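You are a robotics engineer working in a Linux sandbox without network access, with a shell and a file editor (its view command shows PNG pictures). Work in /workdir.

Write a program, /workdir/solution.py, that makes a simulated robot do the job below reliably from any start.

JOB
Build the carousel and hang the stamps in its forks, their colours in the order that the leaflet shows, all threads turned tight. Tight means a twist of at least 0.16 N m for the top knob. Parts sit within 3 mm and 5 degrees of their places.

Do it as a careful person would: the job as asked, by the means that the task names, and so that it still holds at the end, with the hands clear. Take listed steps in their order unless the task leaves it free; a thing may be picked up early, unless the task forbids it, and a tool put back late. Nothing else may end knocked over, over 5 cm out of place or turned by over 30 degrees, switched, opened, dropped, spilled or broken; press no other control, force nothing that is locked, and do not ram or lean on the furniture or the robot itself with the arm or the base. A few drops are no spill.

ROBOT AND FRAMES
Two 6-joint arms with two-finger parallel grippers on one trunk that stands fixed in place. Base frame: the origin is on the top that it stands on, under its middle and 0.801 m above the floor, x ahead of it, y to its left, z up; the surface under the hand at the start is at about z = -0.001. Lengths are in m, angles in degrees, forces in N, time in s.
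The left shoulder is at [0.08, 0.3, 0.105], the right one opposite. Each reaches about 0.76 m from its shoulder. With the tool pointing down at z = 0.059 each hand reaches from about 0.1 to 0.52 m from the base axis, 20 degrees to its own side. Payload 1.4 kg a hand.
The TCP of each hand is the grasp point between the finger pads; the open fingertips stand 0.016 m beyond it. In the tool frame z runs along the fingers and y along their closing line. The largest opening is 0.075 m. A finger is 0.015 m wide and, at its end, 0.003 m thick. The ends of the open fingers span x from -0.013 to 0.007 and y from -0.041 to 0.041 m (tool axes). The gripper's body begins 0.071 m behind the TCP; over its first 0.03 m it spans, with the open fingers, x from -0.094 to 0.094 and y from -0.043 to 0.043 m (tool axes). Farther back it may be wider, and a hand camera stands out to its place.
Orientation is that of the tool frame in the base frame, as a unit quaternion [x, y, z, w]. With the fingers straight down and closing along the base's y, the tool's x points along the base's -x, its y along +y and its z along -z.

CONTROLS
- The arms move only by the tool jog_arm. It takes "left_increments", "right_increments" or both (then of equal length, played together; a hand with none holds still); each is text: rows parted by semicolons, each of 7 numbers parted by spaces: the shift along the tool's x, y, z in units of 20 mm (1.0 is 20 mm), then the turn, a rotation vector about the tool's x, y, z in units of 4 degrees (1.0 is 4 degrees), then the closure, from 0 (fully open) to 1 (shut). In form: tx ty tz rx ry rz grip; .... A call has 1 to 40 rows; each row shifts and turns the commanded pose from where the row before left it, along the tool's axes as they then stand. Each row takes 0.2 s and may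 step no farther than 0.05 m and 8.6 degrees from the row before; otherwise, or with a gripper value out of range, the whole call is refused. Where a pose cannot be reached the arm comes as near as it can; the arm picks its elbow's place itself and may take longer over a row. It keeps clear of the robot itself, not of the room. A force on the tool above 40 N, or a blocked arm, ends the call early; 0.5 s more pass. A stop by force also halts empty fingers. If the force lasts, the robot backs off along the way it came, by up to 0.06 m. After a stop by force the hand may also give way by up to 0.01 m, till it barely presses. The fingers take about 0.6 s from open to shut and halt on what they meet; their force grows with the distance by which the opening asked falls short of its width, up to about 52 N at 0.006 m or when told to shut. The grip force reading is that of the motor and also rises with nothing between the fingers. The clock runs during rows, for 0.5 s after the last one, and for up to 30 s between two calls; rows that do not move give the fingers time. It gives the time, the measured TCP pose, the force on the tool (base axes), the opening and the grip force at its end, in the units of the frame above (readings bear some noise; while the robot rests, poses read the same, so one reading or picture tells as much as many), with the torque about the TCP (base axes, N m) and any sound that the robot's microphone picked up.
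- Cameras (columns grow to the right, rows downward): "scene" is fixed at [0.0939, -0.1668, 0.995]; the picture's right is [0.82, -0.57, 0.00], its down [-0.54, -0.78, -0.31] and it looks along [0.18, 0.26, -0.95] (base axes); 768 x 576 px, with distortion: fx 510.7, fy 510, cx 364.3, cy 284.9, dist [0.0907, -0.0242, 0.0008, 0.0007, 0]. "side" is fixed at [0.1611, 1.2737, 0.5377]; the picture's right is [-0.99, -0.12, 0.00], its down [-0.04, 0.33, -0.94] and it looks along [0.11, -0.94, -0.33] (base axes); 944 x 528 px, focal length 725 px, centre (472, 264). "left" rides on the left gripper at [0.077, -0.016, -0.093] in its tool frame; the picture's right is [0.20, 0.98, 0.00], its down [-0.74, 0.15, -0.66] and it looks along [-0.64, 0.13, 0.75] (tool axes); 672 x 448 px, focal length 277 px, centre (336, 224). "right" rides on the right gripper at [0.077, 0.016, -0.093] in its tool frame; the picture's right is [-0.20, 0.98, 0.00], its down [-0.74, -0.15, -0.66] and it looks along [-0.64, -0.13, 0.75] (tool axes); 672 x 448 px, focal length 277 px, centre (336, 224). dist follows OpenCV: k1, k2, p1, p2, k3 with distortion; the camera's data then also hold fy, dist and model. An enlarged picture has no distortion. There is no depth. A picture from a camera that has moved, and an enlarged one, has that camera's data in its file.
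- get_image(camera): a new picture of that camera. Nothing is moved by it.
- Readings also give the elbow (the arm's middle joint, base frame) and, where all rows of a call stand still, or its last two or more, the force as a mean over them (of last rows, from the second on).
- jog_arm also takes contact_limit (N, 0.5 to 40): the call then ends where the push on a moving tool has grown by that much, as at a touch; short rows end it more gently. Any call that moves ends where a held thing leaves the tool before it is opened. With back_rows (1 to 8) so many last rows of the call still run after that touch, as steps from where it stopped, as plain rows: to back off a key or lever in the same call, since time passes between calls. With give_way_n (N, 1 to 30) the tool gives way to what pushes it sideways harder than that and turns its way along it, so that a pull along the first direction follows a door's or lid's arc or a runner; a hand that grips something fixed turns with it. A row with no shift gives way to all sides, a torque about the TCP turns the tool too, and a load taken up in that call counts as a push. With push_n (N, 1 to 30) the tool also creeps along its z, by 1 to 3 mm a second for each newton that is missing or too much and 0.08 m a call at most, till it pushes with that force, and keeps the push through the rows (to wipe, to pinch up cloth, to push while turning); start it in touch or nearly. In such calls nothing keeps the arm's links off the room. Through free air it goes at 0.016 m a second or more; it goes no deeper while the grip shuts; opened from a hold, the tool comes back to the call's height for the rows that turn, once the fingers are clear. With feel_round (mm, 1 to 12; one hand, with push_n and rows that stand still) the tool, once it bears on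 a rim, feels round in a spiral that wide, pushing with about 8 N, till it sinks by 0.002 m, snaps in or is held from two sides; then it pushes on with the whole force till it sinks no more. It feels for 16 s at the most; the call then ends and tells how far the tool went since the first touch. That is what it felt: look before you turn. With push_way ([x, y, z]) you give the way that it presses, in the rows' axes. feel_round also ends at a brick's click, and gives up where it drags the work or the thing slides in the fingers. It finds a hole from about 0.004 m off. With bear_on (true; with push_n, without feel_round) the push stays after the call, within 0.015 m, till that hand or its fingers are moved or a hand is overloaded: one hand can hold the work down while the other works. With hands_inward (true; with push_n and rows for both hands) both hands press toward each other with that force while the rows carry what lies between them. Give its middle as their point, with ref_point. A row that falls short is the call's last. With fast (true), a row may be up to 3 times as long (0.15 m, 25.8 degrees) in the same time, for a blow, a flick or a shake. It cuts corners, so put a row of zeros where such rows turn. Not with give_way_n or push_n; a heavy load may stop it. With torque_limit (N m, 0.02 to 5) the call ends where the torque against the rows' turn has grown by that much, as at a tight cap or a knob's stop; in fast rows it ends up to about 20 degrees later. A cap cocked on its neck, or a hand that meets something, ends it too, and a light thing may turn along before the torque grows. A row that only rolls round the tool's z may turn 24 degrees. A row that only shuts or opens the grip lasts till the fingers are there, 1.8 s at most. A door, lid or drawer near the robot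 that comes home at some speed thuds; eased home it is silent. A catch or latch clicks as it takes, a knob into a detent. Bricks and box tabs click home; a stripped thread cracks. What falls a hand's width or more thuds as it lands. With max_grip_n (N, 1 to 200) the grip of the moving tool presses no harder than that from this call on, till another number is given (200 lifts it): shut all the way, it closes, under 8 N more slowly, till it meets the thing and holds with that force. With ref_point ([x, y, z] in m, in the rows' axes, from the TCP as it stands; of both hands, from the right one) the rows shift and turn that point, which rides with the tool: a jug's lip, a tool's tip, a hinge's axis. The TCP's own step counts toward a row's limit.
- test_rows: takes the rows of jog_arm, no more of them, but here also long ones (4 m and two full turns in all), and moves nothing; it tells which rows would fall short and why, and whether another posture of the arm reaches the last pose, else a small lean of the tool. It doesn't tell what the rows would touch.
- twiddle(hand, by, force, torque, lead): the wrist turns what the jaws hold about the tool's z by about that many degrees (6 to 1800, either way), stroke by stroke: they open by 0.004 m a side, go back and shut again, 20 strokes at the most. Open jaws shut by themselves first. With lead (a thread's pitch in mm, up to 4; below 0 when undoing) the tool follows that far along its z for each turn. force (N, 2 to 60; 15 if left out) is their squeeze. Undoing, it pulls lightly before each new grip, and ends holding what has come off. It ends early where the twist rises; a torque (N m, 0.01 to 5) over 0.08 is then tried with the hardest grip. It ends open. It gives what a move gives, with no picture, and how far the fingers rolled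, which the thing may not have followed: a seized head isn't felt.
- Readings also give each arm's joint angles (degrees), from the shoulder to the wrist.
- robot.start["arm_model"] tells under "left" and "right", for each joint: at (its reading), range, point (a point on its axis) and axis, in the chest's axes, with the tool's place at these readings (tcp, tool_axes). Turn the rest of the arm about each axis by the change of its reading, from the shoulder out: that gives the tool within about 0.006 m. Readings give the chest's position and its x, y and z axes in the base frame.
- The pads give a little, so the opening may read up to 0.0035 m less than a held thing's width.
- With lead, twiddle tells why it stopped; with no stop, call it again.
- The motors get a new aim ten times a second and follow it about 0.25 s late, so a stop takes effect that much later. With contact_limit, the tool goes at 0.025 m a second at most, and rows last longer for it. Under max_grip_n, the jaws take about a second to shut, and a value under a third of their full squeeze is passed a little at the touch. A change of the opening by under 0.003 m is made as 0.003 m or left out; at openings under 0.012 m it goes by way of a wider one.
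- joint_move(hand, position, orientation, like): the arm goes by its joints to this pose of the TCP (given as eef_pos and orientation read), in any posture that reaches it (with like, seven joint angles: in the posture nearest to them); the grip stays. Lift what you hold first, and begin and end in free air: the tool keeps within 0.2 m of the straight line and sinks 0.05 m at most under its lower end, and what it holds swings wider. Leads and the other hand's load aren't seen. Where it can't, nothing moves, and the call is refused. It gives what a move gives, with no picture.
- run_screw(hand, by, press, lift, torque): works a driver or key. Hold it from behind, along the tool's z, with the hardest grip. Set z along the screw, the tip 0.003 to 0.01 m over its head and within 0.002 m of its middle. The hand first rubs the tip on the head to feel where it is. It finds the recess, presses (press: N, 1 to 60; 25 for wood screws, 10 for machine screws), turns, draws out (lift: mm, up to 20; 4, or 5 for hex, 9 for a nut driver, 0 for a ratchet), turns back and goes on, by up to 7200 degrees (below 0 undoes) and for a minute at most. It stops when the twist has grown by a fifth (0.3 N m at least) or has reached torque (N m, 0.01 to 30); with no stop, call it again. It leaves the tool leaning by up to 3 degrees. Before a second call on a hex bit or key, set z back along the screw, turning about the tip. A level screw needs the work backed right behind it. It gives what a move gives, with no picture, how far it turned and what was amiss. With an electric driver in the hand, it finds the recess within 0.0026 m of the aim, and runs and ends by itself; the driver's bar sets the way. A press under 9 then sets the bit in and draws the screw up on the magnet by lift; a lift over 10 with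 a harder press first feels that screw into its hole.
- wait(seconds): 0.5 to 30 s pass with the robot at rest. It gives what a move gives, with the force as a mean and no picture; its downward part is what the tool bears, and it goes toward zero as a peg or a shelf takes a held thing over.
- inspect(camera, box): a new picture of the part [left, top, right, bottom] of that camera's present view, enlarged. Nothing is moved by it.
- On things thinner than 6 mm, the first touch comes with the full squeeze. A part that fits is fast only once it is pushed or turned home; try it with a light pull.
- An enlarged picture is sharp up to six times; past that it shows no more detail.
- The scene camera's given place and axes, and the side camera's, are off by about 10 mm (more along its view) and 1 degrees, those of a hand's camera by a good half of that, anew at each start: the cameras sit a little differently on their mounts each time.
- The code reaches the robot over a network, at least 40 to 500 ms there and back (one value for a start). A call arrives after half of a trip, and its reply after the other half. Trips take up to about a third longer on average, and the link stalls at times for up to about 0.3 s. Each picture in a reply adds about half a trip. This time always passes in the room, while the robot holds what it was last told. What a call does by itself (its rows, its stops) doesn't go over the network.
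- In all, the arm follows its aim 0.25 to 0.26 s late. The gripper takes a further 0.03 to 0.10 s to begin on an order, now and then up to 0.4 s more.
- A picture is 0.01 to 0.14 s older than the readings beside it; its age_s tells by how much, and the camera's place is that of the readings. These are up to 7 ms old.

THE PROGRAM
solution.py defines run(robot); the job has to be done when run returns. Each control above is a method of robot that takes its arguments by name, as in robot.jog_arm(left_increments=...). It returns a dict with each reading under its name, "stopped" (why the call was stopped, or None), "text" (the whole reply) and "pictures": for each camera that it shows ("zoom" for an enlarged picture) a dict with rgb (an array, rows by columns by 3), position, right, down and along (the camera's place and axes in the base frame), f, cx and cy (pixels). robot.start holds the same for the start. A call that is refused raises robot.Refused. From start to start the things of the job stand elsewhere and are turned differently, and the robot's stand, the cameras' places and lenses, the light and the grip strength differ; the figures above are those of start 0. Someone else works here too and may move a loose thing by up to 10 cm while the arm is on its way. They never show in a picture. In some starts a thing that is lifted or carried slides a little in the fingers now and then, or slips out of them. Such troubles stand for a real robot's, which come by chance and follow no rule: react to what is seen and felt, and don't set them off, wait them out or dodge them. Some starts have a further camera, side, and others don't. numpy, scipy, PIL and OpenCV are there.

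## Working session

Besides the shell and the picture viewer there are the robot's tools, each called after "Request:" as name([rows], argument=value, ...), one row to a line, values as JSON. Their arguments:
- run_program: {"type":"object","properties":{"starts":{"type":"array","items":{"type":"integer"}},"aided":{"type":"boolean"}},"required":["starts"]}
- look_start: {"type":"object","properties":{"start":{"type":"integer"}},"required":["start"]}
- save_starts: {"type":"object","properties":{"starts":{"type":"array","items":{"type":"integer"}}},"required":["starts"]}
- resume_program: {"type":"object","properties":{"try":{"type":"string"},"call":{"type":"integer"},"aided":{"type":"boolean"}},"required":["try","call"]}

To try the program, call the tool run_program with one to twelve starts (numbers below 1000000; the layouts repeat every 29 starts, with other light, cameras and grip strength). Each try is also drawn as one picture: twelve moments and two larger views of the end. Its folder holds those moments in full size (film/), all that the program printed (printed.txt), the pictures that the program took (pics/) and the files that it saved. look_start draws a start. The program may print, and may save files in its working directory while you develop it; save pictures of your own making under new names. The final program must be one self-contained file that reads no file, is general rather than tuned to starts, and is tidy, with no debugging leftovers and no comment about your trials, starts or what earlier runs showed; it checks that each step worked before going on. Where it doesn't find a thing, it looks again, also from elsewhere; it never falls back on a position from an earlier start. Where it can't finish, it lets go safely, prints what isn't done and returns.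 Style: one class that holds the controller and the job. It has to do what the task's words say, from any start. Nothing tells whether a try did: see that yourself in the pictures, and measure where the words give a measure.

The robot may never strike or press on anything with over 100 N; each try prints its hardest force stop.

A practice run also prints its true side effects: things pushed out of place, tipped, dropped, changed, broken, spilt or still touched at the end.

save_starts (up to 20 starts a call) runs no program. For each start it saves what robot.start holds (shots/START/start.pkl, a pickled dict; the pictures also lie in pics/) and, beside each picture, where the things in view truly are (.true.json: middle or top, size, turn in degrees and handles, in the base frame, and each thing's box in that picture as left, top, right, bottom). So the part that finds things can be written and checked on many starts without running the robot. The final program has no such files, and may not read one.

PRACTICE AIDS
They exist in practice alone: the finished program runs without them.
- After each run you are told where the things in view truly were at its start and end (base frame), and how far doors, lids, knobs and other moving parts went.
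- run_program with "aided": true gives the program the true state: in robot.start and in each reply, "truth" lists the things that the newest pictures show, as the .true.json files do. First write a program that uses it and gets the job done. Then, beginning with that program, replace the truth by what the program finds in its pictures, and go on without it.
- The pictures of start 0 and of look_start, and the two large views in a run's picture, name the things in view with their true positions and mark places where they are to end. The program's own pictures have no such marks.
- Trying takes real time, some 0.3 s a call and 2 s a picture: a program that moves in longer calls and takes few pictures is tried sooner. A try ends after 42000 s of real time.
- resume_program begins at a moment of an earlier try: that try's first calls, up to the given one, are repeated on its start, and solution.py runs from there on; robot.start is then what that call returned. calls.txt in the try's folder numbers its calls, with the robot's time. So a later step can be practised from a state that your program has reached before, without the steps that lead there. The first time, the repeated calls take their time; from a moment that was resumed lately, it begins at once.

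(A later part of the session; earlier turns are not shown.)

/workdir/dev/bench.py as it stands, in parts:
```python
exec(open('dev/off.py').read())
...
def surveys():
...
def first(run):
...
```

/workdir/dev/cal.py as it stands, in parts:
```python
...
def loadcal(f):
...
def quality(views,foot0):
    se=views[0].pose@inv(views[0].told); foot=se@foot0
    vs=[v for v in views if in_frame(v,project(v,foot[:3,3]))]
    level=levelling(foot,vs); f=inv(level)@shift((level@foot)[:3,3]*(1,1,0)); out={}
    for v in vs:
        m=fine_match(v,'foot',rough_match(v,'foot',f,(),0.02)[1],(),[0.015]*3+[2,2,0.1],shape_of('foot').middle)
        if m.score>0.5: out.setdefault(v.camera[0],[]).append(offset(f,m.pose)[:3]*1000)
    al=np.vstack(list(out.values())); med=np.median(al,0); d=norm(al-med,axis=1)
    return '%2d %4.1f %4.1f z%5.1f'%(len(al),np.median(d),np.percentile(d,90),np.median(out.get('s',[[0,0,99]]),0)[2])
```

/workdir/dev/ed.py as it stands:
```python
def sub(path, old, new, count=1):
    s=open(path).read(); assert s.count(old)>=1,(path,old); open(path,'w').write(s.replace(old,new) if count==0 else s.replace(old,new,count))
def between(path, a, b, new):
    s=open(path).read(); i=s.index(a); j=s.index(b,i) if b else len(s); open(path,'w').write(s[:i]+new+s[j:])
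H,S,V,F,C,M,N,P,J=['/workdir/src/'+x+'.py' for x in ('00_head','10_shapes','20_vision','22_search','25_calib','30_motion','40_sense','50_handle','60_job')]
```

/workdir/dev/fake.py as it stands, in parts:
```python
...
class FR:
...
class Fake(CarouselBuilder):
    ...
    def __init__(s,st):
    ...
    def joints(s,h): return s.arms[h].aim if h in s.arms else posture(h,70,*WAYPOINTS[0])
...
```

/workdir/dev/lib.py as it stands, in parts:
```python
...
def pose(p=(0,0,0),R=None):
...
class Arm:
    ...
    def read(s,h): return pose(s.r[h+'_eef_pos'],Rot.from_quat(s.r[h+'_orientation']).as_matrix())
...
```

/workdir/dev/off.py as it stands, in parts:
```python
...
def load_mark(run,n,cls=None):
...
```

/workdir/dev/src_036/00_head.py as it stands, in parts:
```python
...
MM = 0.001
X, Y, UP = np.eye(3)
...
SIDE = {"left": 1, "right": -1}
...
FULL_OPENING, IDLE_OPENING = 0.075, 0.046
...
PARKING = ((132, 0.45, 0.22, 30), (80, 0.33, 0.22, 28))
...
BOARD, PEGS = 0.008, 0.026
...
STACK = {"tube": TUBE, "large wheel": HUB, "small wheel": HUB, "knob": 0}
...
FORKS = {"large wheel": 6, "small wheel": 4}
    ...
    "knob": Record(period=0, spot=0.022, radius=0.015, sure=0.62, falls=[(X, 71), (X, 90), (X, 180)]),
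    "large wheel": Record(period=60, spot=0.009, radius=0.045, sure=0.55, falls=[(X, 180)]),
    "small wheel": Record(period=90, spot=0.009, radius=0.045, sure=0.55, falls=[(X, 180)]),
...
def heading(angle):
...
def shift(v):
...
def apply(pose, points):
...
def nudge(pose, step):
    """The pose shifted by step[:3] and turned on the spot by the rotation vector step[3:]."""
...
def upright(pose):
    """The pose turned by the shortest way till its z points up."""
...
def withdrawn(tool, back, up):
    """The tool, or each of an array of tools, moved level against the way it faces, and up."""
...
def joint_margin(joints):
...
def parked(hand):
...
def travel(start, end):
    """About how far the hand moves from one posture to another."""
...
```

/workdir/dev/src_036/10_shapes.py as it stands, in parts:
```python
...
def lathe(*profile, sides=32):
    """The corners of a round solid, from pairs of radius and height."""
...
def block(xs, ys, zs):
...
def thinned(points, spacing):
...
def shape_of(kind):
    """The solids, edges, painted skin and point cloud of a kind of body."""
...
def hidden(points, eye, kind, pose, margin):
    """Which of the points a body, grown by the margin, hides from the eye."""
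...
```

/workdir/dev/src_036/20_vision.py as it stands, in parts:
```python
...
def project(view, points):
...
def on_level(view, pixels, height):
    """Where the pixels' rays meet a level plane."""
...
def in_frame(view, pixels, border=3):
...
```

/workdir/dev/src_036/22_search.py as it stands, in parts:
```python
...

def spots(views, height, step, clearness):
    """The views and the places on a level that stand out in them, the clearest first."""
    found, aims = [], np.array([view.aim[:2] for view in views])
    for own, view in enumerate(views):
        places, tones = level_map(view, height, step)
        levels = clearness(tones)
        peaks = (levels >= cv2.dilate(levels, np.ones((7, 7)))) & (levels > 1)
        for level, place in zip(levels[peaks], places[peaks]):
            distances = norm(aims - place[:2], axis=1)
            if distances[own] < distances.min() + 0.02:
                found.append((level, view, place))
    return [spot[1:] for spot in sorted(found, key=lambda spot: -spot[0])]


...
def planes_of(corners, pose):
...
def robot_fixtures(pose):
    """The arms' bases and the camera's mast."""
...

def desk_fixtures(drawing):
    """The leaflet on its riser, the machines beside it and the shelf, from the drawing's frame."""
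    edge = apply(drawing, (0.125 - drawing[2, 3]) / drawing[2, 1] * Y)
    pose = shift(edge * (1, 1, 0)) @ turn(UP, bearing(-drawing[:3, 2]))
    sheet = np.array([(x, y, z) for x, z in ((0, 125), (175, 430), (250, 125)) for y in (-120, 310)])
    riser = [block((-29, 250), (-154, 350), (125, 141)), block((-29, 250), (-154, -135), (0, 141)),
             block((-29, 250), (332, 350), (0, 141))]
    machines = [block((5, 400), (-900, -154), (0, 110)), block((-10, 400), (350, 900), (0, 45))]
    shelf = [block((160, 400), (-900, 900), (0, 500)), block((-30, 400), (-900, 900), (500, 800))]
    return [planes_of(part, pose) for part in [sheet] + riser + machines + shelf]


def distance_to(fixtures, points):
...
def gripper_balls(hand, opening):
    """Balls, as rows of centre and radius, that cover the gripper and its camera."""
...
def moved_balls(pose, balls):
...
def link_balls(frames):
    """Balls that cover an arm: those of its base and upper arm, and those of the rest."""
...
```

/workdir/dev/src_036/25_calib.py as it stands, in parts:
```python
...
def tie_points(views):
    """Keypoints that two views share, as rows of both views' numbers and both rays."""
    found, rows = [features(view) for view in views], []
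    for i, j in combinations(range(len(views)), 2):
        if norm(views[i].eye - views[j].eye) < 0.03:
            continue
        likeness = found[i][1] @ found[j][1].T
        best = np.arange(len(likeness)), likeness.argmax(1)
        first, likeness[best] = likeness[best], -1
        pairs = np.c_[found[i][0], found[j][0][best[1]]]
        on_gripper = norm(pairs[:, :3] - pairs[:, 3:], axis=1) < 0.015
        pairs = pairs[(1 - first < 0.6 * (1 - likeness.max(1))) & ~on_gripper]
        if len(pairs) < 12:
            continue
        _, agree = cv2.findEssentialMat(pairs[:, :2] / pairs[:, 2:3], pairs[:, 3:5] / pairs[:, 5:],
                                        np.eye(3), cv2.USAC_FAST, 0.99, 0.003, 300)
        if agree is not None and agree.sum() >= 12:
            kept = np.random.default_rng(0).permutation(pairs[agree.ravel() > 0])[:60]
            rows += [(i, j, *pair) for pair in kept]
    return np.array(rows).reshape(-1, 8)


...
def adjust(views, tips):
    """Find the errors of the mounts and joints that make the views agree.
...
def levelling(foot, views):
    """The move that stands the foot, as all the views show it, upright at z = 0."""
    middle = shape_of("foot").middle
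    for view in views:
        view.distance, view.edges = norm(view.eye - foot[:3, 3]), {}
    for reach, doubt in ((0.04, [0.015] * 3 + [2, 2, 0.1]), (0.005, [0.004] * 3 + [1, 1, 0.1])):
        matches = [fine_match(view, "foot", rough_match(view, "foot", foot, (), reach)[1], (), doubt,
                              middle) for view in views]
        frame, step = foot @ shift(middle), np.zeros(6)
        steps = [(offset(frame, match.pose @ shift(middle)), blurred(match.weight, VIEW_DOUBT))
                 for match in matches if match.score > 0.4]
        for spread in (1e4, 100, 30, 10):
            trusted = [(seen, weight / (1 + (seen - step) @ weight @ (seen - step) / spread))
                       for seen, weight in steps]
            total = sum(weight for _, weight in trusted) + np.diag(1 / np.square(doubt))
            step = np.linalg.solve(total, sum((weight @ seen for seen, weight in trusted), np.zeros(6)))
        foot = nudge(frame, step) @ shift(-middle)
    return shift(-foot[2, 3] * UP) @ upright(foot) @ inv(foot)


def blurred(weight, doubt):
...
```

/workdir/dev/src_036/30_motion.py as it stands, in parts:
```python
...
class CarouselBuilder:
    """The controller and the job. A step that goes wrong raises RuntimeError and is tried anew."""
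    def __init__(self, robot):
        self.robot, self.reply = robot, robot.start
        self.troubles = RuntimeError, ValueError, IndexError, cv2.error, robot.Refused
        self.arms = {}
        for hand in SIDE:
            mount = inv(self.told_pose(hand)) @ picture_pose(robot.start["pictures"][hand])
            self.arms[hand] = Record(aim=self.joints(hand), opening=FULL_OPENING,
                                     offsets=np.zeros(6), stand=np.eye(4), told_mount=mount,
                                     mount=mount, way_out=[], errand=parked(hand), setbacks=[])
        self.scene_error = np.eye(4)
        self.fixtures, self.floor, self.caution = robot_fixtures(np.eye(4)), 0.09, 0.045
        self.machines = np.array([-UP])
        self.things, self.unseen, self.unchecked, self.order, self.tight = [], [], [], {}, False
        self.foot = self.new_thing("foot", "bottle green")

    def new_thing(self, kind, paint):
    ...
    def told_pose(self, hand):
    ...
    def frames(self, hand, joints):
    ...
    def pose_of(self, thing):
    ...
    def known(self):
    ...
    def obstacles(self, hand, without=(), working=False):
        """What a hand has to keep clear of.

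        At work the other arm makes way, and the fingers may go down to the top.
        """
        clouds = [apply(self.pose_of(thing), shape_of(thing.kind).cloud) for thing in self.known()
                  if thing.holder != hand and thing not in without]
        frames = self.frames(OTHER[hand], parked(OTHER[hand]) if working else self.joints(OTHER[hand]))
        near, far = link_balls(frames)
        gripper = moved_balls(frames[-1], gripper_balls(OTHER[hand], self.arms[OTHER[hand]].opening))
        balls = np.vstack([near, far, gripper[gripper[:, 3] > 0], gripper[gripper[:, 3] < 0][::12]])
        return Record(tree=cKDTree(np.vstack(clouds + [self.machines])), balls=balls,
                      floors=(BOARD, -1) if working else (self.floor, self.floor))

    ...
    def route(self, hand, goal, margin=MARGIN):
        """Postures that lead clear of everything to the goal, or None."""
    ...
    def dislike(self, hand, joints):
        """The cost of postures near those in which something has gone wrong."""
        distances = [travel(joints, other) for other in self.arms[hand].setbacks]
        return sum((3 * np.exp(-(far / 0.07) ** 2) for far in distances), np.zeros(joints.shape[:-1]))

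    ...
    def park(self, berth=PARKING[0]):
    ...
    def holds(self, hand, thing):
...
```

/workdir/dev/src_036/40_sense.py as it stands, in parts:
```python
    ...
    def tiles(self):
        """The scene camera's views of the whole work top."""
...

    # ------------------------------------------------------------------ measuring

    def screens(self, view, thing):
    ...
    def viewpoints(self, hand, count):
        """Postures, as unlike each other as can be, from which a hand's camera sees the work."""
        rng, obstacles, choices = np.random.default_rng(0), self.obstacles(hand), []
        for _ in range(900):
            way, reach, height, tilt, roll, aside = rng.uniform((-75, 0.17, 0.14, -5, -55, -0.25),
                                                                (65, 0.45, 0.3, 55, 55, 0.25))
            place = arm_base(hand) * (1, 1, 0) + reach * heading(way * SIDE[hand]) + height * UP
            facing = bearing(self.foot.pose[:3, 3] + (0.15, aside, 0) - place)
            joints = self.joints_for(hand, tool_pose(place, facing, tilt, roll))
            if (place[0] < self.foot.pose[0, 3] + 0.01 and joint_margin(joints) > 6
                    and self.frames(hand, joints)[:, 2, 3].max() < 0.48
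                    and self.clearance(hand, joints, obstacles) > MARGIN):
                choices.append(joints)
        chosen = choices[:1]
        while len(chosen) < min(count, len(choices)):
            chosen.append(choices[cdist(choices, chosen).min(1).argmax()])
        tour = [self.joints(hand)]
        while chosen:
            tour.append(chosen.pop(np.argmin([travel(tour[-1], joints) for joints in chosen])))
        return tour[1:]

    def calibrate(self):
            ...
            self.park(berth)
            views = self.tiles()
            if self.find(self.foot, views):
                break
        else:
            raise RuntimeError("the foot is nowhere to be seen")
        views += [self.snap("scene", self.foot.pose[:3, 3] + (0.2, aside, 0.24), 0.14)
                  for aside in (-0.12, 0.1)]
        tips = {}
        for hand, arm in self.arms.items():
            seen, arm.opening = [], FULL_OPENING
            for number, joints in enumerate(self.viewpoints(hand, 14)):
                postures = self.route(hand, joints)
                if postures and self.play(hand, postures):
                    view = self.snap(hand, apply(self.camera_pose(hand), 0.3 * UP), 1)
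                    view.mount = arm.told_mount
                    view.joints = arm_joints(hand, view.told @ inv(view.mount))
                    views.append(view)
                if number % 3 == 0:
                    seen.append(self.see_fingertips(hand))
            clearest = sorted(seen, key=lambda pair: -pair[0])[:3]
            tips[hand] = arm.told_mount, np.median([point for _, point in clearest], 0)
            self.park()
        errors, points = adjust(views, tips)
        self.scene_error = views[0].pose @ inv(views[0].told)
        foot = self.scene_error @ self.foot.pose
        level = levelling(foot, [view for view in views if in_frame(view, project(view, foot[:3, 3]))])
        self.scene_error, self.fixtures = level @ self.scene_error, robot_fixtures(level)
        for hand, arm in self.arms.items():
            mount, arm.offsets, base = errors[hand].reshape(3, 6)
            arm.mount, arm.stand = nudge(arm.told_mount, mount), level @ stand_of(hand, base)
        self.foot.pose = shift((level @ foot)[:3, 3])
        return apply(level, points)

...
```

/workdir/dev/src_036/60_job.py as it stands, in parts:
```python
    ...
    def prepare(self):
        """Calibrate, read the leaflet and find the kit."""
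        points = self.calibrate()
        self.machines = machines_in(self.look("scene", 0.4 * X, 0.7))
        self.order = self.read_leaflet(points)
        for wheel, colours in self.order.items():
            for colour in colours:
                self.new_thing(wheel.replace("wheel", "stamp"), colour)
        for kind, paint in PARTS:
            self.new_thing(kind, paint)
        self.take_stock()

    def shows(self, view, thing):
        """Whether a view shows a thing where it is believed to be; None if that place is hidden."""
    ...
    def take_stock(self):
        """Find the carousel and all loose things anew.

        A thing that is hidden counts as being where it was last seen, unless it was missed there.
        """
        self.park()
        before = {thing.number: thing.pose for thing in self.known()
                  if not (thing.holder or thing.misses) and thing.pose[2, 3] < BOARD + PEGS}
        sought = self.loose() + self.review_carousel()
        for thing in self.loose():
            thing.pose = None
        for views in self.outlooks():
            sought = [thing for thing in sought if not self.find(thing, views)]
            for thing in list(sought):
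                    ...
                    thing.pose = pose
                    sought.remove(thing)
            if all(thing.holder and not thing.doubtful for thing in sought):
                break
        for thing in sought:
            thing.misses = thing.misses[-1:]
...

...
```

```bash
cd /workdir && cat > /tmp/e.py <<'EOF'
exec(open('/workdir/dev/ed.py').read())
sub(C,'''        first, likeness[best] = likeness[best], -1
''','''        mutual = likeness.argmax(0)[best[1]] == best[0]
        first, likeness[best] = likeness[best], -1
''')
sub(C,"& ~on_gripper]","& mutual & ~on_gripper]")
sub(C,'''    """The move that stands the foot, as all the views show it, upright at z = 0."""
    middle = shape_of("foot").middle
''','''    """The move that stands the foot upright at z = 0, and how far the views differ about its place."""
    middle, scatter = shape_of("foot").middle, 0
''')
sub(C,'''        foot = nudge(frame, step) @ shift(-middle)
    return shift(-foot[2, 3] * UP) @ upright(foot) @ inv(foot)
''','''        foot = nudge(frame, step) @ shift(-middle)
        scatter = max(scatter, np.median([norm((seen - step)[:3]) for seen, _ in steps] + [1] * 3))
    return shift(-foot[2, 3] * UP) @ upright(foot) @ inv(foot), scatter
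''')
sub(N,'''        level = levelling(foot, [view for view in views if in_frame(view, project(view, foot[:3, 3]))])
''','''        views = [view for view in views if in_frame(view, project(view, foot[:3, 3]))]
        level, scatter = levelling(foot, views)
        self.calibrations += 1
        if scatter > 0.005 * self.calibrations:
            raise RuntimeError("the cameras do not agree")
''')
sub(N,'''        self.scene_error = np.eye(4)
        for berth in PARKING:''','''        self.scene_error, self.fixtures = np.eye(4), unexplored(0.45)
        for berth in PARKING:''')
sub(N,'''        tips = {}
        for hand, arm''','''        tips, self.fixtures = {}, unexplored(self.foot.pose[0, 3] + 0.1)
        for hand, arm''')
sub(N,'''            if (place[0] < self.foot.pose[0, 3] + 0.01 and joint_margin(joints) > 6
                    and self.frames(hand, joints)[:, 2, 3].max() < 0.48
''','''            if (joint_margin(joints) > 6 and self.frames(hand, joints)[:, 2, 3].max() < 0.48
''')
sub(F,'''def desk_fixtures(drawing):''','''def unexplored(ahead):
    """The fixtures while the desk is not known: the robot's own, and a wall so far ahead."""
    wall = block((0, 500), (-1500, 1500), (0, 900))
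    return robot_fixtures(np.eye(4)) + [planes_of(wall, shift(ahead * X))]


def desk_fixtures(drawing):''')
sub(M,'''        self.scene_error = np.eye(4)
        self.fixtures, self.floor, self.caution = robot_fixtures(np.eye(4)), 0.09, 0.045
        self.machines = np.array([-UP])
''','''        self.scene_error, self.calibrations = np.eye(4), 0
        self.fixtures, self.floor, self.caution = robot_fixtures(np.eye(4)), 0.09, 0.045
        self.machines, self.pegs = np.array([-UP]), []
''')
sub(M,"np.vstack(clouds + [self.machines])","np.vstack([*clouds, *self.pegs, self.machines])")
sub(H,"sure=0.55, falls=[(X, 180)]),","sure=0.55, falls=[]),",0)
sub('/workdir/dev/cal.py',"level=levelling(foot,vs);","level,sc=levelling(foot,vs);")
sub('/workdir/dev/cal.py',"return '%2d","return 'sc%4.1f '%(sc*1000)+'%2d")
EOF
python3 /tmp/e.py; cat > /tmp/c4.py <<'EOF'
exec(open('/workdir/dev/cal.py').read())
features=lambda v:v.found
for f in sorted(glob.glob('/tmp/cal/*.pkl'))[::-1][int(sys.argv[1])::2]:
    views,tips,foot0=loadcal(f); adjust(views,tips)
    print(f[9:-4].ljust(13),quality(views,foot0),flush=True)
EOF
(python3 /tmp/c4.py 0 & python3 /tmp/c4.py 1; wait) | sort | paste - -; cat dev/fake.py; cat dev/F
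```

```text
018_start11   sc 1.9 19  1.4  2.4 z -1.9	018_start6    sc 2.5 25  2.2  4.0 z -2.4
021_start34   sc 1.6 21  1.8  3.3 z  0.9	021_start38   sc 2.0 22  2.1  5.4 z -0.2
021_start39   sc 1.7 22  1.6  4.0 z  2.6	022_start35   sc 2.2 20  1.8  3.5 z -0.7
022_start36   sc 1.4 18  1.1  2.5 z -1.5	022_start37   sc 1.5 19  1.0  2.0 z  0.9
022_start40   sc 1.5 25  0.9  3.1 z -0.8	022_start62   sc 3.5 25  2.6  4.7 z -3.3
029_start29   sc 1.9 21  1.2  2.5 z -0.5	029_start30   sc 1.9 23  1.5  2.2 z  0.4
029_start32   sc 2.3 22  3.1  5.0 z  1.4	029_start42   sc 1.7 22  0.8  1.6 z -0.1
029_start43   sc 2.3 21  2.8  4.2 z -0.0	034_start58   sc 1.9 21  1.1  3.5 z  1.0
034_start59   sc 1.8 21  1.3  2.8 z  1.8	034_start63   sc 4.3 21  3.6  6.3 z  6.7
034_start67   sc 3.1 19  1.5  3.2 z -0.1	034_start68   sc 2.3 23  2.2  3.9 z -2.7
035_start64   sc 4.8 20  1.7  4.5 z  0.6	035_start66   sc 1.6 19  1.1  2.9 z -0.2
035_start68   sc 2.0 23  1.9  2.9 z -2.2	035_start70   sc 2.9 23  1.6  4.1 z -1.3
035_start92   sc 8.0 19  1.7  4.7 z  0.2	036_start100  sc13.5 21 13.2 14.4 z 12.1
036_start88   sc 1.6 20  1.5  2.8 z  1.5	036_start90   sc 1.0 23  0.8  3.2 z  3.1
036_start94   sc 1.2 19  1.2  1.7 z  0.8	
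exec(open('/workdir/dev/off.py').read())
import json,traceback
def truth_of(st):
    out=[]
    for cam in ('scene','left','right','side'):
        for f in glob.glob(f'/workdir/shots/{st}/pics/*{cam}.true.json'):
            t=json.load(open(f))
            for x in (t if isinstance(t,list) else t.get('things',t)):
                if 'centre' in x and not any(x['centre']==y['centre'] for y in out): x.setdefault('tilt',0); x.setdefault('yaw',0); out.append(x)
    return out
CAPS=np.array([[2,13,-2,-85,34,-67,19],[-1,-21,-6,-86,-33,-60,16],[-45,-39,-90,-17,30,-82,32],[71,7,-118,96,22,-98,8],[-44,0,-100,-44,0,-190,35],[57,-362,24,58,-227,15,49],[67,-303,16,60,-300,102,61],[15,17,6,-57,-3,222,26],[7,-16,7,-6,3,68,39]],float)
def sdcap(p,c):
    a,b,r=c[:3],c[3:6],c[6]; t=np.clip(((p-a)@(b-a))/((b-a)@(b-a)),0,1); return norm(p-a-t[...,None]*(b-a),axis=-1)-r
class FR:
    class Refused(Exception): pass
class Fake(CarouselBuilder):
    verbose=False
    def __init__(s,st):
        r=FR(); r.start=pickle.load(open(f'/workdir/shots/{st}/start.pkl','rb')); super().__init__(r)
    def joints(s,h): return s.arms[h].aim if h in s.arms else posture(h,70,*WAYPOINTS[0])
    def width(s,h): return s.load(h).grip.width if s.load(h) else s.arms[h].opening
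    def holds(s,h,t): return True
    def play(s,h,postures,stride=0.035,**k):
        for p in postures:
            if joint_margin(p)<0: s.note('!range')
            s.dist+=travel(s.arms[h].aim,p); s.arms[h].aim=np.array(p)
        return True
    def measure(s,cams,thing,parts,*a): return [t for t in [thing]+parts if t]
    def take_stock(s): s.park()
    def confirm_on_rod(s,c,t): t.doubtful=False
    def test(s,h,P):
        if len(P)>2: return ''
        T=arm_frames('right',np.array(P[-1]))[0][-1]; G,B=CAPS[:5],CAPS[5:]
        Q=np.linspace(G[:,:3],G[:,3:6],6,axis=1)@T[:3,:3].T+T[:3,3]*1000
        return 'no clear posture' if min((sdcap(Q,b).min(-1)-G[:,6]).min() for b in B)<3 else ''
    def look(s,cam,point,radius):
        v=view_of(s.robot.start['pictures']['scene'],s.camera_pose('scene')); v.distance=1.0; v.aim=point; v.radius=radius; v.tones=np.zeros(v.rgb.shape,np.float32)+tones_of(WOOD); return v
    def screw_down(s):
        h,t,f=s.best_stroke(); s.note(f'screw:{h[0]}{t}/{f[0]-f[-1]:.0f}'); s.rest(OTHER[h]); s.go(h,s.joints_for(h,s.at_knob(f[0],t,0.03))); s.glide(h,s.at_knob(f[0],t)); s.glide(h,s.at_knob(f[0],t,0.03)); s.tight=True; s.put_on_rod(s.part('knob'),s.stack_height())
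    def note(s,x):
        s.notes.append(x)
        if s.verbose: print(x)
    def pick(s,p,*a):
        b=p.goal.pose@inv(p.grasp)
        s.note((f'~{p.goal.spin}' if a else '')+('' if p.grip.spread==SPREAD and p.grip.height==GRIPS[p.thing.kind].height else f'*{p.grip.height*1000:.0f}*')+f'{p.thing.name.split()[0][:3]}:{p.hand[0]}{p.cost:.0f}'+(f'[{wrap(bearing(p.tool[:3,1])-90):.0f}>{wrap(bearing(b[:3,1])-90):.0f}/{180-lean(b):.0f}]' if s.verbose or lean(s.pose_of(p.thing))>30 else ''))
        super().pick(p,*a)
    def set_aside(s,t,f=False):
        r=super().set_aside(t,f)
        if r: s.note(f'ASIDE{(s.pose_of(t)[:2,3]*1000).round()}{lean(t.pose):.0f}')
        if r: t.pose=shift(-apply(t.pose,shape_of(t.kind).cloud)[:,2].min()*UP)@t.pose
        return r
def make(st):
    R=[r for r in sorted(glob.glob('/workdir/runs/*_start*')) if int(r.split('start')[1])%29==st and int(r.split('/')[-1][:3])>=18 and glob.glob(r+'/mark_0[01]*.pkl') and '034_start68' not in r]
    if R:
        b=load_mark(R[-1].split('/')[-1],int(open(R[-1]+'/marks.txt').read().split()[0]),Fake); b.notes.append('real')
        for h in SIDE: b.arms[h].aim=parked(h)
        for t in b.loose(): t.pose=shift(max(-apply(t.pose,shape_of(t.kind).cloud)[:,2].min(),0)*UP)@t.pose
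        return b
    b=Fake(st); b.notes=[]; b.dist=0; tr=truth_of(st); names=list(STAMP_PAINTS); si=0
    z0=next(t for t in tr if t['name']=='carousel foot')['foot_top_z'][0]
    b.order={'large wheel':names[:6],'small wheel':names[6:]}; b.floor,b.caution=PEGS,0
    for t in tr:
        k=kind_of_truth(t)
        if not k: continue
        p={'tube':'steel','knob':'black'}.get(k,'bottle green')
        if 'stamp' in k: p=names[si]; si+=1
        th=b.foot if k=='foot' else b.new_thing(k,p)
        th.pose=shift(-z0*UP)@truth_pose(t)
        if k=='foot': th.pose=shift(th.pose[:3,3])
        if t['tilt']>20: lay(th,t['centre'],t['yaw'],0)
    yaw=bearing(b.part('large wheel').pose[:3,3]-b.part('small wheel').pose[:3,3])-90
    Mv=shift(b.foot.pose[:3,3])@turn(UP,np.clip(yaw,-10,10)+8)@shift((-0.373,-0.0999,0))
    FIX=load_mark("034_start58",150).fixtures; b.fixtures=FIX[:4]+[p@inv(Mv) for p in FIX[4:]]
    if not any(t.kind=='knob' for t in b.things): b.new_thing('knob','black').pose=shift((0.2,0.2,0))
    return b
def lay(th,c,yaw,i):
    r=turn(UP,yaw)@turn(*KINDS[th.kind].falls[i]); sh=shape_of(th.kind)
    th.pose=shift(np.r_[np.array(c[:2])-apply(r,sh.middle)[:2],-apply(r,sh.cloud)[:,2].min()])@r
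def drive(b,until=None):
    b.unchecked=b.loose()
    for _ in range(70):
        try:
            if (until and until(b)) or not b.act(): return True
        except RuntimeError as e: b.note(f'ERR({e})'); return False
        if sum(n.startswith('ASIDE') for n in b.notes)>4: return False
    return False
if __name__=='__main__' and sys.argv[0].endswith('fake.py'):
    for st in map(int,sys.argv[1:]):
        t0=time.time(); b=make(st); ok=drive(b); print(st,len(b.things),ok,f'{time.time()-t0:.0f}s',' '.join(b.notes),flush=True)
def why(b,hand,joints,obstacles,opening=None,load=None):
    frames=b.frames(hand,joints)
    if opening is None: opening=GRIPS[load.kind].width if load else b.arms[hand].opening
    balls=gripper_balls(hand,opening)
    if load:
        pts=apply(load.pose,shape_of(load.kind).cloud[::7]); balls=np.vstack([balls,np.c_[pts,np.zeros(len(pts))]])
    near,far=link_balls(frames); loc=np.vstack([far*0,balls]); balls=np.vstack([far,moved_balls(frames[-1],balls)]); c,r=balls[:,:3],balls[:,3]
    own=(cdist(c,near[:,:3])-near[:,3]).min(1)-0.005; own[:len(far)]=1
    D=dict(own=own,things=obstacles.tree.query(c)[0],arm=(cdist(c,obstacles.balls[:,:3])-obstacles.balls[:,3]).min(1)-0.01,fix=distance_to(b.fixtures,c),floor=c[:,2]-np.where(r>0,*obstacles.floors))
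    return {k:(round(1000*(v-r).min()),int((v-r).argmin()),(loc[(v-r).argmin(),:3]*1000).round().tolist()) for k,v in D.items() if (v-r).min()<0.025}
def whypick(b,t,n=3,gi=0):
    print(t.name,(apply(b.pose_of(t),GRIPS[t.kind].height*UP)*1000).round(),'axis',round(bearing(b.pose_of(t)[:3,2])),'foot',(b.foot.pose[:2,3]*1000).round())
    for hand in SIDE:
        o=b.obstacles(hand,[t],True); R=[]
        for c,op,tool,g in grasps_for(t.kind,b.pose_of(t),grips_for(t.kind,b.pose_of(t))[gi]):
            J=[b.joints_for(hand,p) for p in picking_path(tool)]
            m=min(map(joint_margin,J))
            if m<0: continue
            gaps=[b.clearance(hand,j,o,op) for j in J]
            R.append((min(min(gaps)*1000,m*1.0),wrap(bearing(tool[:3,1])-90),tool,m,gaps,J))
        for r in sorted(R,key=lambda r:-r[0])[:n]:
            k=int(np.argmin(r[4])); tool=r[2]
            print('  ',hand,'facing %.0f tilt %.0f margin %.0f'%(r[1],np.degrees(np.arcsin(-tool[2,0])),r[3]),(np.array(r[4])*1000).round(),r[5][k].round(),why(b,hand,r[5][k],o,GRIPS[t.kind].width+SPREAD))

def whyplace(b,t,n=12):
    hand=t.holder; R=[]
    for g in b.goals(t):
        tool=g.pose@inv(t.pose); P=[tool,shift(g.entry)@tool,withdrawn(tool,*g.exit)]; J=[b.joints_for(hand,p) for p in P]; m=min(map(joint_margin,J))
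        ob=obliqueness(tool,g.entry)
        if m<-5 or ob==np.inf: continue
        body=g.wheel if g.spin else b.foot
        with b.supposing(body,body.holder,b.pose_of(body)@turn(UP,g.spin)): o=b.obstacles(hand,[t],True)
        rel=GRIPS[t.kind].width+RELEASE; L=(None,t,None)
        gaps=[b.clearance(hand,j,o,rel,l) for j,l in zip(J,L)]; k=int(np.argmin(gaps))
        R.append('  spin %d facing %.0f tilt %.0f margin %.0f obl %.1f'%(g.spin,wrap(bearing(tool[:3,1])-90),180-lean(tool),m,ob)+f' {(np.array(gaps)*1000).round()} {J[k].round()} {why(b,hand,J[k],o,rel,L[k])}')
    print('\n'.join(R[:n]))
#!/bin/bash
cd /workdir; (python3 dev/fake.py 0 1 3 4 5 6 7 > /tmp/a.txt 2>&1 & python3 dev/fake.py 8 9 10 11 12 13 14 > /tmp/b.txt 2>&1; wait); cat /tmp/a.txt /tmp/b.txt
```

```bash
cd /workdir && cat > /tmp/e.py <<'EOF'
exec(open('/workdir/dev/ed.py').read())
sub(C,'''    middle, scatter = shape_of("foot").middle, 0
''','''    middle = shape_of("foot").middle
''')
sub(C,'''        scatter = max(scatter, np.median([norm((seen - step)[:3]) for seen, _ in steps] + [1] * 3))
''','''    scatter = np.median([norm((seen - step)[:3]) for seen, _ in steps]) if len(steps) > 4 else np.inf
''')
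sub(F,'''def spots(views, height, step, clearness):''','''def dowels(tones):
    """How clearly each place of a map in millimetres is a peg: warmer in hue than all round it."""
    warmth = cv2.GaussianBlur(tones @ np.float32((1, -0.5, -0.5)), (0, 0), 1.6)
    ring = np.uint8(np.abs(np.hypot(*np.mgrid[-10:11, -10:11]) - 9.5) < 0.6)
    return (warmth - cv2.dilate(warmth, ring)) / 0.075


def spots(views, height, step, clearness):''')
sub(N,'''    # ------------------------------------------------------------------ measuring
''','''    def note_pegs(self, views):
        """Note the pegs that stand free on the board, among the parts that it holds."""
        parts = [thing.pose[:2, 3] for thing in self.known() if thing.kind in FORKS]
        places = [thing.pose[:2, 3] for thing in self.known()]
        rooms = [0.012 if thing.kind in STACK else 0.06 for thing in self.known()]
        self.pegs = [top - np.outer((0, 0.006, 0.012), UP) + 0.004 * heading(angle)
                     for _, top in spots(views, PEGS - 0.003, MM, dowels) for angle in range(0, 360, 90)
                     if any(norm(top[:2] - part) < 0.17 for part in parts)
                     and (norm(top[:2] - places, axis=1) > rooms).all()]

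    # ------------------------------------------------------------------ measuring
''')
sub(J,'''            self.new_thing(kind, paint)
        self.take_stock()
''','''            self.new_thing(kind, paint)
        self.take_stock()
        self.note_pegs(self.tiles())
''')
sub(M,"sum((3 * np.exp(","sum((6 * np.exp(")
sub('/workdir/dev/off.py',"b.notes=[]","vars(b).setdefault('pegs',[]); vars(b).setdefault('calibrations',1); b.notes=[]")
EOF
python3 /tmp/e.py; (python3 /tmp/c4.py 0 & python3 /tmp/c4.py 1; wait) | sort | cut -c1-21 | paste - - - - -; grep -n "STOP\|Looking\|PICK" runs/036_start90/log.txt | head -24
```

```text
018_start11   sc 1.2 	018_start6    sc 1.8 	021_start34   sc 1.0 	021_start38   sc 1.4 	021_start39   sc 0.9 
022_start35   sc 1.4 	022_start36   sc 1.1 	022_start37   sc 0.9 	022_start40   sc 0.9 	022_start62   sc 1.8 
029_start29   sc 0.7 	029_start30   sc 1.0 	029_start32   sc 1.6 	029_start42   sc 0.5 	029_start43   sc 1.8 
034_start58   sc 0.8 	034_start59   sc 0.9 	034_start63   sc 2.9 	034_start67   sc 1.1 	034_start68   sc 1.5 
035_start64   sc 1.7 	035_start66   sc 0.9 	035_start68   sc 1.4 	035_start70   sc 1.2 	035_start92   sc 1.4 
036_start100  sc 8.9 	036_start88   sc 1.0 	036_start90   sc 0.5 	036_start94   sc 0.8 	
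17:[198 t158 c32] PICK tube left cost 4.1 grip 57/16 pick -70/57 place -24/57 [ 205. -144.   63.] [312. 156.  64.] 0
25:Looking again: the tube did not go over the rod.
47:[328 t287 c44] PICK large wheel left cost 3.7 grip 14/16 pick -50/42 place -24/42 [334. -34.  28.] [313. 158. 120.] 0
58:[390 t358 c50] PICK orange stamp left cost 2.3 grip 60/16 pick 10/28 place -54/28 [332. 440.  70.] [277. 220.  44.] 0
66:[431 t405 c56] PICK yellow stamp left cost 2.4 grip 60/16 pick 30/28 place -5/27 [263. 484.  67.] [241. 157.  43.] 0
74:[465 t440 c61] PICK green stamp left cost 6.6 grip 60/16 pick -20/28 place 35/28 [190. 502.  70.] [277.  93.  44.] 0
82:[511 t486 c67] PICK orange stamp left cost 8.8 grip 60/16 pick -70/28 place 21/27 [276. 221. 108.] [251. 120.  43.] 90
89:[535 t517 c71] PICK red stamp left cost 3.2 grip 60/16 pick 70/28 place -39/27 [222. 356.  68.] [252. 194.  43.] 0
97:[561 t551 c75] PICK black stamp left cost 3.5 grip 60/16 pick 10/28 place -87/28 [276. 290.  68.] [317. 229.  43.] 0
105:[589 t584 c80] PICK black stamp left cost 9.6 grip 60/16 pick -90/28 place -0/27 [317. 233. 109.] [241. 162.  43.] 90
112:[609 t610 c83] PICK blue stamp left cost 2.7 grip 60/16 pick 50/28 place -61/28 [331. 368.  68.] [282. 221.  44.] 0
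120:[640 t644 c87] PICK tube left cost 0.8 grip 57/16 pick -70/57 place -25/57 [ 229. -204.   65.] [314. 157. 108.] 0
131:[686 t699 c89] PICK small wheel left cost 4.4 grip 14/16 pick -40/42 place -49/42 [ 369. -209.   28.] [312. 157. 176.] 0
134:Looking again: the hand met something on its way to the small wheel.
148:[743 t748 c96] PICK small wheel left cost 7.6 grip 14/16 pick -40/42 place -51/42 [ 380. -217.   28.] [313. 157. 178.] 0
151:Looking again: the hand met something on its way to the small wheel.
165:[805 t801 c107] PICK small wheel right cost 9.2 grip 14/16 pick -0/35 place 33/35 [ 391. -231.   29.] [ 320. -120.    8.] 0
172:[831 t845 c110] PICK small wheel left cost 0.9 grip 14/16 pick -80/35 place -15/35 [ 321. -117.   28.] [313. 157. 177.] 0
183:[884 t915 c117] PICK knob left cost 1.9 grip 23/16 pick -10/40 place -15/40 [166. 151.  25.] [314. 158. 202.] 0
215:[1141 t1295 c141] PICK pink stamp left cost 2.4 grip 60/16 pick 20/38 place -25/38 [263. 433.  69.] [287. 186. 129.] 0
223:[1185 t1334 c145] PICK white stamp left cost 7.1 grip 60/16 pick -30/38 place 17/38 [325. 514.  72.] [293. 129. 129.] 0
231:[1222 t1376 c150] PICK pink stamp left cost 9.4 grip 60/16 pick -60/38 place 0/37 [281. 190. 195.] [280. 145. 129.] 60
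238:[1256 t1404 c154] PICK teal stamp left cost 4.3 grip 60/16 pick 30/28 place -46/28 [209. 283.  69.] [305. 199. 129.] 0
246:[1294 t1438 c157] PICK teal stamp left cost 13.5 grip 60/16 pick -70/48 place 20/47 [301. 204. 194.] [280. 146. 129.] 90
```

```bash
cd /workdir && cat > /tmp/e.py <<'EOF'
exec(open('/workdir/dev/ed.py').read())
sub(N,"scatter > 0.005 *","scatter > 0.003 *")
between(N,"    def note_pegs(self","    # ------------------------------------------------------------------ measuring",'''    def note_pegs(self, views):
        """Note the pegs that stand free on their board."""
        def explains(thing):
            if thing.kind in STACK:
                return norm((top - self.pose_of(thing)[:3, 3])[:2]) < 0.012
            beyond = on_level(view, project(view, top), 0)
            return hidden([beyond], view.eye, thing.kind, self.pose_of(thing), 0.005)[0]

        self.pegs, peg = [], lathe((4, 3), (4, -3), (4, -9), sides=6) * MM
        for view, top in spots(views, PEGS - 0.003, MM, dowels):
            if not any(map(explains, self.known())):
                self.pegs.append(top + peg)

''')
sub(J,'''        self.take_stock()
        self.note_pegs(self.tiles())
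''','''        self.take_stock()
''')
sub(J,'''                    sought.remove(thing)
            if all(''','''                    sought.remove(thing)
            if views[0].camera == "scene":
                self.note_pegs(views)
            if all(''')
EOF
python3 /tmp/e.py; cat > /tmp/p2.py <<'EOF'
exec(open('/workdir/dev/bench.py').read())
for run in surveys():
    b,views=first(run); t=time.time(); b.note_pegs(views); t=time.time()-t
    P=thinned(np.array([p[:6].mean(0) for p in b.pegs]).reshape(-1,3),0.01); out=[]
    for p in P:
        d,th=min(((norm((p-t_.pose[:3,3])[:2]),t_.name) for t_ in b.things))
        if d<0.1: out.append('%s %.0f'%(th[:7],d*1000))
    print(run[4:],len(P),'%.1fs'%t,out)
EOF
python3 /tmp/p2.py
```

```text
start11 23 0.3s ['tube 14', 'tube 54', 'tube 33', 'white s 90']
start6 20 0.2s ['tube 47']
start34 31 0.2s ['tube 62', 'tube 18']
start38 21 0.2s ['tube 99', 'tube 82', 'white s 89']
start39 17 0.2s ['tube 29', 'tube 47', 'tube 65']
start35 24 0.2s ['tube 48']
start36 21 0.2s ['tube 64', 'tube 79', 'tube 30', 'large w 40']
start37 25 0.2s ['tube 70', 'knob 27', 'tube 34', 'small w 40']
start40 20 0.2s ['tube 14', 'tube 54', 'tube 32']
start62 17 0.2s ['tube 17', 'tube 52', 'knob 70', 'knob 70']
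start29 21 0.2s ['tube 54', 'tube 83', 'tube 84']
start30 14 0.2s ['tube 52', 'tube 40']
start32 16 0.2s ['tube 44', 'tube 49', 'small w 23']
start42 26 0.2s ['tube 54', 'tube 62', 'tube 54']
start43 30 0.2s ['tube 56', 'tube 58', 'tube 50', 'white s 90']
start58 18 0.2s ['tube 47', 'tube 27', 'tube 75']
start59 13 0.2s ['tube 48', 'tube 43']
start63 16 0.2s ['tube 61']
start67 18 0.2s ['tube 74', 'tube 91']
start68 20 0.2s ['tube 32', 'tube 44', 'tube 63']
start64 19 0.2s ['tube 46', 'tube 31']
start66 16 0.2s ['knob 20', 'tube 89', 'tube 28', 'small w 40']
start68 20 0.2s ['tube 34', 'tube 43', 'tube 63', 'tube 31']
start70 23 0.2s ['tube 57', 'small w 35']
start92 21 0.2s ['tube 61', 'tube 18']
start100 31 0.2s ['tube 54', 'tube 64', 'tube 54']
start88 17 0.2s ['tube 48', 'tube 45']
start90 20 0.2s ['tube 45', 'tube 51', 'small w 22']
start94 21 0.2s ['tube 65', 'tube 78', 'tube 30', 'large w 40']
```

```bash
cd /workdir && cat > /tmp/e.py <<'EOF'
exec(open('/workdir/dev/ed.py').read())
sub('/workdir/dev/fake.py',"exec(open('/workdir/dev/off.py').read())","exec(open('/workdir/dev/bench.py').read())")
sub('/workdir/dev/fake.py',"b.notes.append('real')\n","b.notes.append('real')\n        if R[-1].split('/')[-1] in surveys(): b.note_pegs(first(R[-1].split('/')[-1])[1]); b.notes.append('pegs')\n")
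EOF
python3 /tmp/e.py; dev/F | cut -c1-330; cat > /tmp/v.py <<'EOF'
exec(open('/workdir/dev/fake.py').read())
for run in list(surveys())[int(sys.argv[1])::2]:
    n=int(open(f'runs/{run}/marks.txt').readline().split()[0]); T=load_mark(run,n); T.reply=T.robot.start
    cloud=cKDTree(np.vstack([apply(t.pose,shape_of(t.kind).cloud) for t in T.known()]))
    b=object.__new__(Fake); r=FR(); r.start=T.robot.start; CarouselBuilder.__init__(b,r); b.notes=[]; b.dist=0; G=[]
    for h in SIDE: b.arms[h].aim=T.joints(h)
    def play(h,P,*a):
        for p in P:
            for q in np.linspace(b.arms[h].aim,p,int(travel(b.arms[h].aim,p)/0.02)+2)[1:]:
                fr=T.frames(h,q); near,far=link_balls(fr); balls=np.vstack([far,moved_balls(fr[-1],gripper_balls(h,0.075))]); rr=np.maximum(balls[:,3],0)
                G.append([(distance_to(T.fixtures[4:],balls[:,:3])-rr).min(),(cloud.query(balls[:,:3])[0]-rr).min()])
            b.arms[h].aim=np.array(p)
        return True
    b.play=play; b.fixtures=unexplored(0.45); out=[]
    try:
        b.park(); out.append((np.min(G,0)*1000).round()); G=[]; b.foot.pose=T.foot.pose; b.fixtures=unexplored(b.foot.pose[0,3]+0.1)
        for h,arm in b.arms.items():
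            arm.opening=FULL_OPENING; k=0
            for q in b.viewpoints(h,14):
                P=b.route(h,q)
                if P: play(h,P); k+=1
            b.park(); out.append(k)
    except RuntimeError as e: out.append(e)
    print(run,*out,(np.min(G,0)*1000).round(),flush=True)
EOF
(python3 /tmp/v.py 0 & python3 /tmp/v.py 1; wait) | sort | paste - -
```

```text
0 16 True 21s real pegs tub:l3 lar:l4 bla:l2 blu:l2 red:l5 gre:l5 ~90blu:l9 yel:l3 ~90yel:l9 ora:l3 tub:l1 sma:l3 kno:l1 screw:l40/105 whi:l2 pin:l3 ~-90whi:l9 pur:l3 ~-90pur:l9 tea:l5
1 16 True 25s real pegs tub:l4 lar:l4 bla:l2 blu:l2 red:l5 ~30blu:l7 gre:l3 ~90gre:l9 yel:l2 ~60yel:l8 ora:l3 tub:l1 sma:l3 kno:l1 screw:l46/112 pur:l2 ~-30pur:l11 tea:l6 ~-60tea:l8 pin:l3 ~-90pin:l9 whi:l4
3 16 True 24s real pegs tub:l4 lar:l3 yel:l2 gre:l3 ora:l5 blu:l6 ~-90gre:l10 bla:l3 ~-90bla:l10 red:l3 tub:l1 sma:l7 kno:l2 screw:l46/105 pin:l3 whi:l3 ~-60whi:l8 ~-60whi:l13 pur:l2 ~-90pur:l17 tea:l5
4 16 True 22s real pegs tub:r4 lar:l4 bla:l2 blu:l3 gre:l5 red:l6 ~-90bla:l9 ora:l3 ~-60ora:l8 yel:l3 tub:l1 sma:l3 kno:l1 screw:l40/105 tea:l2 pin:l3 ~-90pin:l11 whi:l3 ~-90whi:l11 pur:l6
5 16 True 22s real pegs kno:l14[-124>-102/36] ASIDE[160. 100.]0 tub:l4 lar:l4 red:l3 bla:l3 ora:l7 ~60bla:l8 blu:l3 ~60blu:l8 gre:l3 yel:l6 tub:l0 sma:l1 kno:l1 screw:l40/90 pin:l3 whi:l4 ~-60whi:l10 ~-60whi:l15 pur:l3 ~-60pur:l10 tea:l6
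6 16 True 24s real pegs tea:r34[79>77/67] ASIDE[ 240. -400.]0 tub:l4 lar:l4 ora:l2 red:l2 yel:l6 bla:l7 ~-90ora:l10 gre:l4 ~-90gre:l10 blu:l4 tub:l0 sma:l2 kno:l3 screw:l40/90 whi:l4 pin:l4 ~-60whi:l9 pur:l8 tea:r8
7 16 True 35s real pegs *10*tea:l10[1>-119/40] ASIDE[177.  30.]88 tea:r7[61>-40/48] ASIDE[ 240. -400.]0 tub:r4 lar:l5 red:l2 bla:l4 blu:l6 ora:l6 ~90bla:l10 gre:l4 ~90gre:l10 yel:l3 tub:l1 sma:l2 *23*kno:r5 screw:l40/90 pin:l3 whi:l4 ~-60whi:l10 ~-60whi:l16 pur:l3 tea:r4
8 16 True 47s real pegs tub:r22[29>49/0] ASIDE[129. -94.]90 tub:r9[25>-160/50] ASIDE[160. -80.]0 tub:l4 lar:l5 ora:l2 yel:l3 blu:r6 gre:l6 red:l7 ~90yel:r9 bla:l4 tub:r2 sma:r0 kno:r2 screw:r46/105 pin:l2 tea:l3 ~90pin:r10 pur:l3 ~90tea:r10 whi:l3
9 16 True 22s real pegs tub:l4 lar:l4 bla:l2 red:l2 ora:l5 blu:l6 ~90bla:l10 gre:l3 ~90gre:l10 yel:l3 tub:l1 sma:l1 kno:l7 screw:l40/105 pur:l3 whi:l3 ~60whi:l8 pin:l6 ~-90pur:l21 ~-60pur:l9 tea:l3
10 16 True 20s real pegs tub:l4 lar:l4 red:l2 ora:l3 bla:l6 yel:l7 ~90red:l10 blu:l3 ~90blu:l10 gre:l3 tub:r1 sma:l3 kno:l1 screw:l46/105 pur:l3 tea:l4 ~90tea:r13 whi:l4 ~90pur:r13 pin:l4
11 16 True 28s real pegs tub:l5 lar:l4 ora:l2 red:l6 yel:l7 bla:l8 ~-90ora:l10 gre:l4 ~-90gre:l9 blu:l3 tub:l1 sma:r2 *23*kno:r6 screw:l40/98 pur:l3 whi:l3 ~90pur:r11 pin:l8 ~-90pur:r11 ~-60pur:l9 tea:r9
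12 16 True 20s real pegs tub:r4 lar:l4 bla:l2 red:l3 ora:l6 ~60bla:l8 blu:l3 ~30blu:l7 gre:l3 ~60bla:r8 yel:l3 tub:l1 sma:r4 kno:l1 screw:l40/105 whi:l2 pur:l3 ~90whi:l10 pin:l2 ~90pin:l10 tea:l5
13 16 False 31s real pegs tub:l5 lar:l7[-50>-60/35] ASIDE[ 220. -120.]180 lar:r7[60>-10/28] ASIDE[ 260. -260.]180 lar:r7[50>50/35] ASIDE[ 260. -260.]180 lar:r7[50>50/35] ASIDE[ 260. -260.]180 lar:r7[50>50/35] ASIDE[ 260. -260.]180
14 16 True 21s real pegs tub:l3 lar:l4 ora:l2 yel:l4 red:l7 ~-60yel:l8 gre:l3 blu:l7 ~-90gre:l10 bla:l5 tub:l1 sma:l2 kno:l1 screw:l46/105 pin:l3 whi:l3 ~-60whi:l8 ~-60whi:l13 pur:l2 ~-90pin:r21 tea:l7
018_start11 [ 29. 106.] the left arm has no free way [133.  54.]	018_start6 [22. 74.] 14 14 [120.  58.]
021_start34 [13. 49.] the left arm has no free way [101.  63.]	021_start38 [23. 61.] 14 14 [54. 62.]
021_start39 [ 28. 110.] 14 14 [93. 53.]	022_start35 [34. 58.] 14 14 [116.  53.]
022_start36 [32. 53.] 14 14 [107.  41.]	022_start37 [ 5. 50.] 14 14 [81. 60.]
022_start40 [ 30. 104.] the left arm has no free way [134.  50.]	022_start62 [23. 60.] 14 14 [69. 60.]
029_start29 [31. 38.] 14 14 [41. 52.]	029_start30 [ 60. 111.] 14 14 [94. 50.]
029_start32 [65. 77.] 14 14 [119.  44.]	029_start42 [65. 45.] 14 14 [78. 37.]
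029_start43 [11. 74.] 14 14 [50. 59.]	034_start58 [24. 40.] 14 14 [55. 56.]
034_start59 [ 59. 105.] 14 14 [96. 40.]	034_start63 [17. 54.] the left arm has no free way [101.  53.]
034_start67 [19. 93.] 14 14 [45. 59.]	034_start68 [ 30. 109.] 14 14 [91. 56.]
035_start64 [33. 57.] 14 14 [120.  55.]	035_start66 [ 8. 55.] 14 14 [81. 54.]
035_start68 [ 30. 109.] 14 14 [92. 54.]	035_start70 [25. 53.] 14 14 [33. 52.]
035_start92 [24. 65.] 14 14 [92. 47.]	036_start100 [68. 51.] 14 14 [70. 51.]
036_start88 [ 57. 113.] 14 14 [94. 50.]	036_start90 [64. 77.] 14 14 [120.  43.]
036_start94 [27. 58.] 14 14 [107.  46.]	
```

```bash
cd /workdir && cat > /tmp/e.py <<'EOF'
exec(open('/workdir/dev/ed.py').read())
sub('/workdir/dev/fake.py',"and '034_start68' not in r","and '034_start68' not in r and '036_start100' not in r")
sub(N,"self.scene_error, self.fixtures = np.eye(4), unexplored(0.45)","self.scene_error, self.fixtures = np.eye(4), robot_fixtures(np.eye(4))")
sub(N,'''        tips, self.fixtures = {}, unexplored(self.foot.pose[0, 3] + 0.1)
''','''        self.fixtures.append(unexplored_room())
        tips = {}
''')
between(F,"def unexplored(ahead):","def desk_fixtures",'''def unexplored_room():
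    """The far part of the desk, which the arms keep out of till they know what stands there."""
    return planes_of(block((425, 900), (-1500, 1500), (0, 900)), np.eye(4))


''')
sub(M,'''            self.arms[hand] = Record(aim=self.joints(hand), opening=FULL_OPENING,
                                     offsets=np.zeros(6), stand=np.eye(4), told_mount=mount,
                                     mount=mount, way_out=[], errand=parked(hand), setbacks=[])
''','''            self.arms[hand] = Record(aim=self.joints(hand), opening=FULL_OPENING, offsets=np.zeros(6),
                                     stand=np.eye(4), told_mount=mount, mount=mount,
                                     way_out=[withdrawn(self.told_pose(hand), 0.045, 0.01)],
                                     errand=parked(hand), setbacks=[])
''')
sub('/tmp/v.py',"b.fixtures=unexplored(0.45); ","")
sub('/tmp/v.py',"b.fixtures=unexplored(b.foot.pose[0,3]+0.1)","b.fixtures.append(unexplored_room())")
EOF
python3 /tmp/e.py; (python3 /tmp/v.py 0 & python3 /tmp/v.py 1; wait) | sort | paste - -
```

```text
018_start11 [ 45. 108.] 14 14 [81. 55.]	018_start6 [28. 66.] 14 14 [95. 56.]
021_start34 [18. 51.] 14 14 [53. 58.]	021_start38 [29. 61.] 14 14 [53. 59.]
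021_start39 [ 36. 109.] 14 14 [70. 57.]	022_start35 [57. 62.] 14 14 [101.  58.]
022_start36 [44. 55.] 14 14 [84. 41.]	022_start37 [ 7. 51.] 14 14 [80. 55.]
022_start40 [ 43. 106.] 14 14 [73. 49.]	022_start62 [47. 61.] 14 14 [89. 56.]
029_start29 [36. 37.] 14 14 [89. 54.]	029_start30 [ 65. 109.] 14 14 [145.  60.]
029_start32 [76. 78.] 14 14 [112.  44.]	029_start42 [70. 46.] 14 14 [39. 37.]
029_start43 [12. 78.] 14 14 [30. 57.]	034_start58 [37. 41.] 14 14 [88. 47.]
034_start59 [ 60. 102.] 14 14 [145.  58.]	034_start63 [18. 57.] 14 14 [54. 53.]
034_start67 [27. 97.] 14 14 [45. 59.]	034_start68 [ 34. 109.] 14 14 [68. 56.]
035_start64 [57. 60.] 14 14 [95. 52.]	035_start66 [11. 56.] 14 14 [76. 54.]
035_start68 [ 34. 111.] 14 14 [69. 54.]	035_start70 [34. 52.] 14 14 [71. 62.]
035_start92 [43. 69.] 14 14 [92. 47.]	036_start100 [67. 52.] 14 14 [35. 51.]
036_start88 [ 68. 111.] 14 14 [144.  63.]	036_start90 [76. 78.] 14 14 [112.  43.]
036_start94 [46. 60.] 14 14 [78. 46.]	
```

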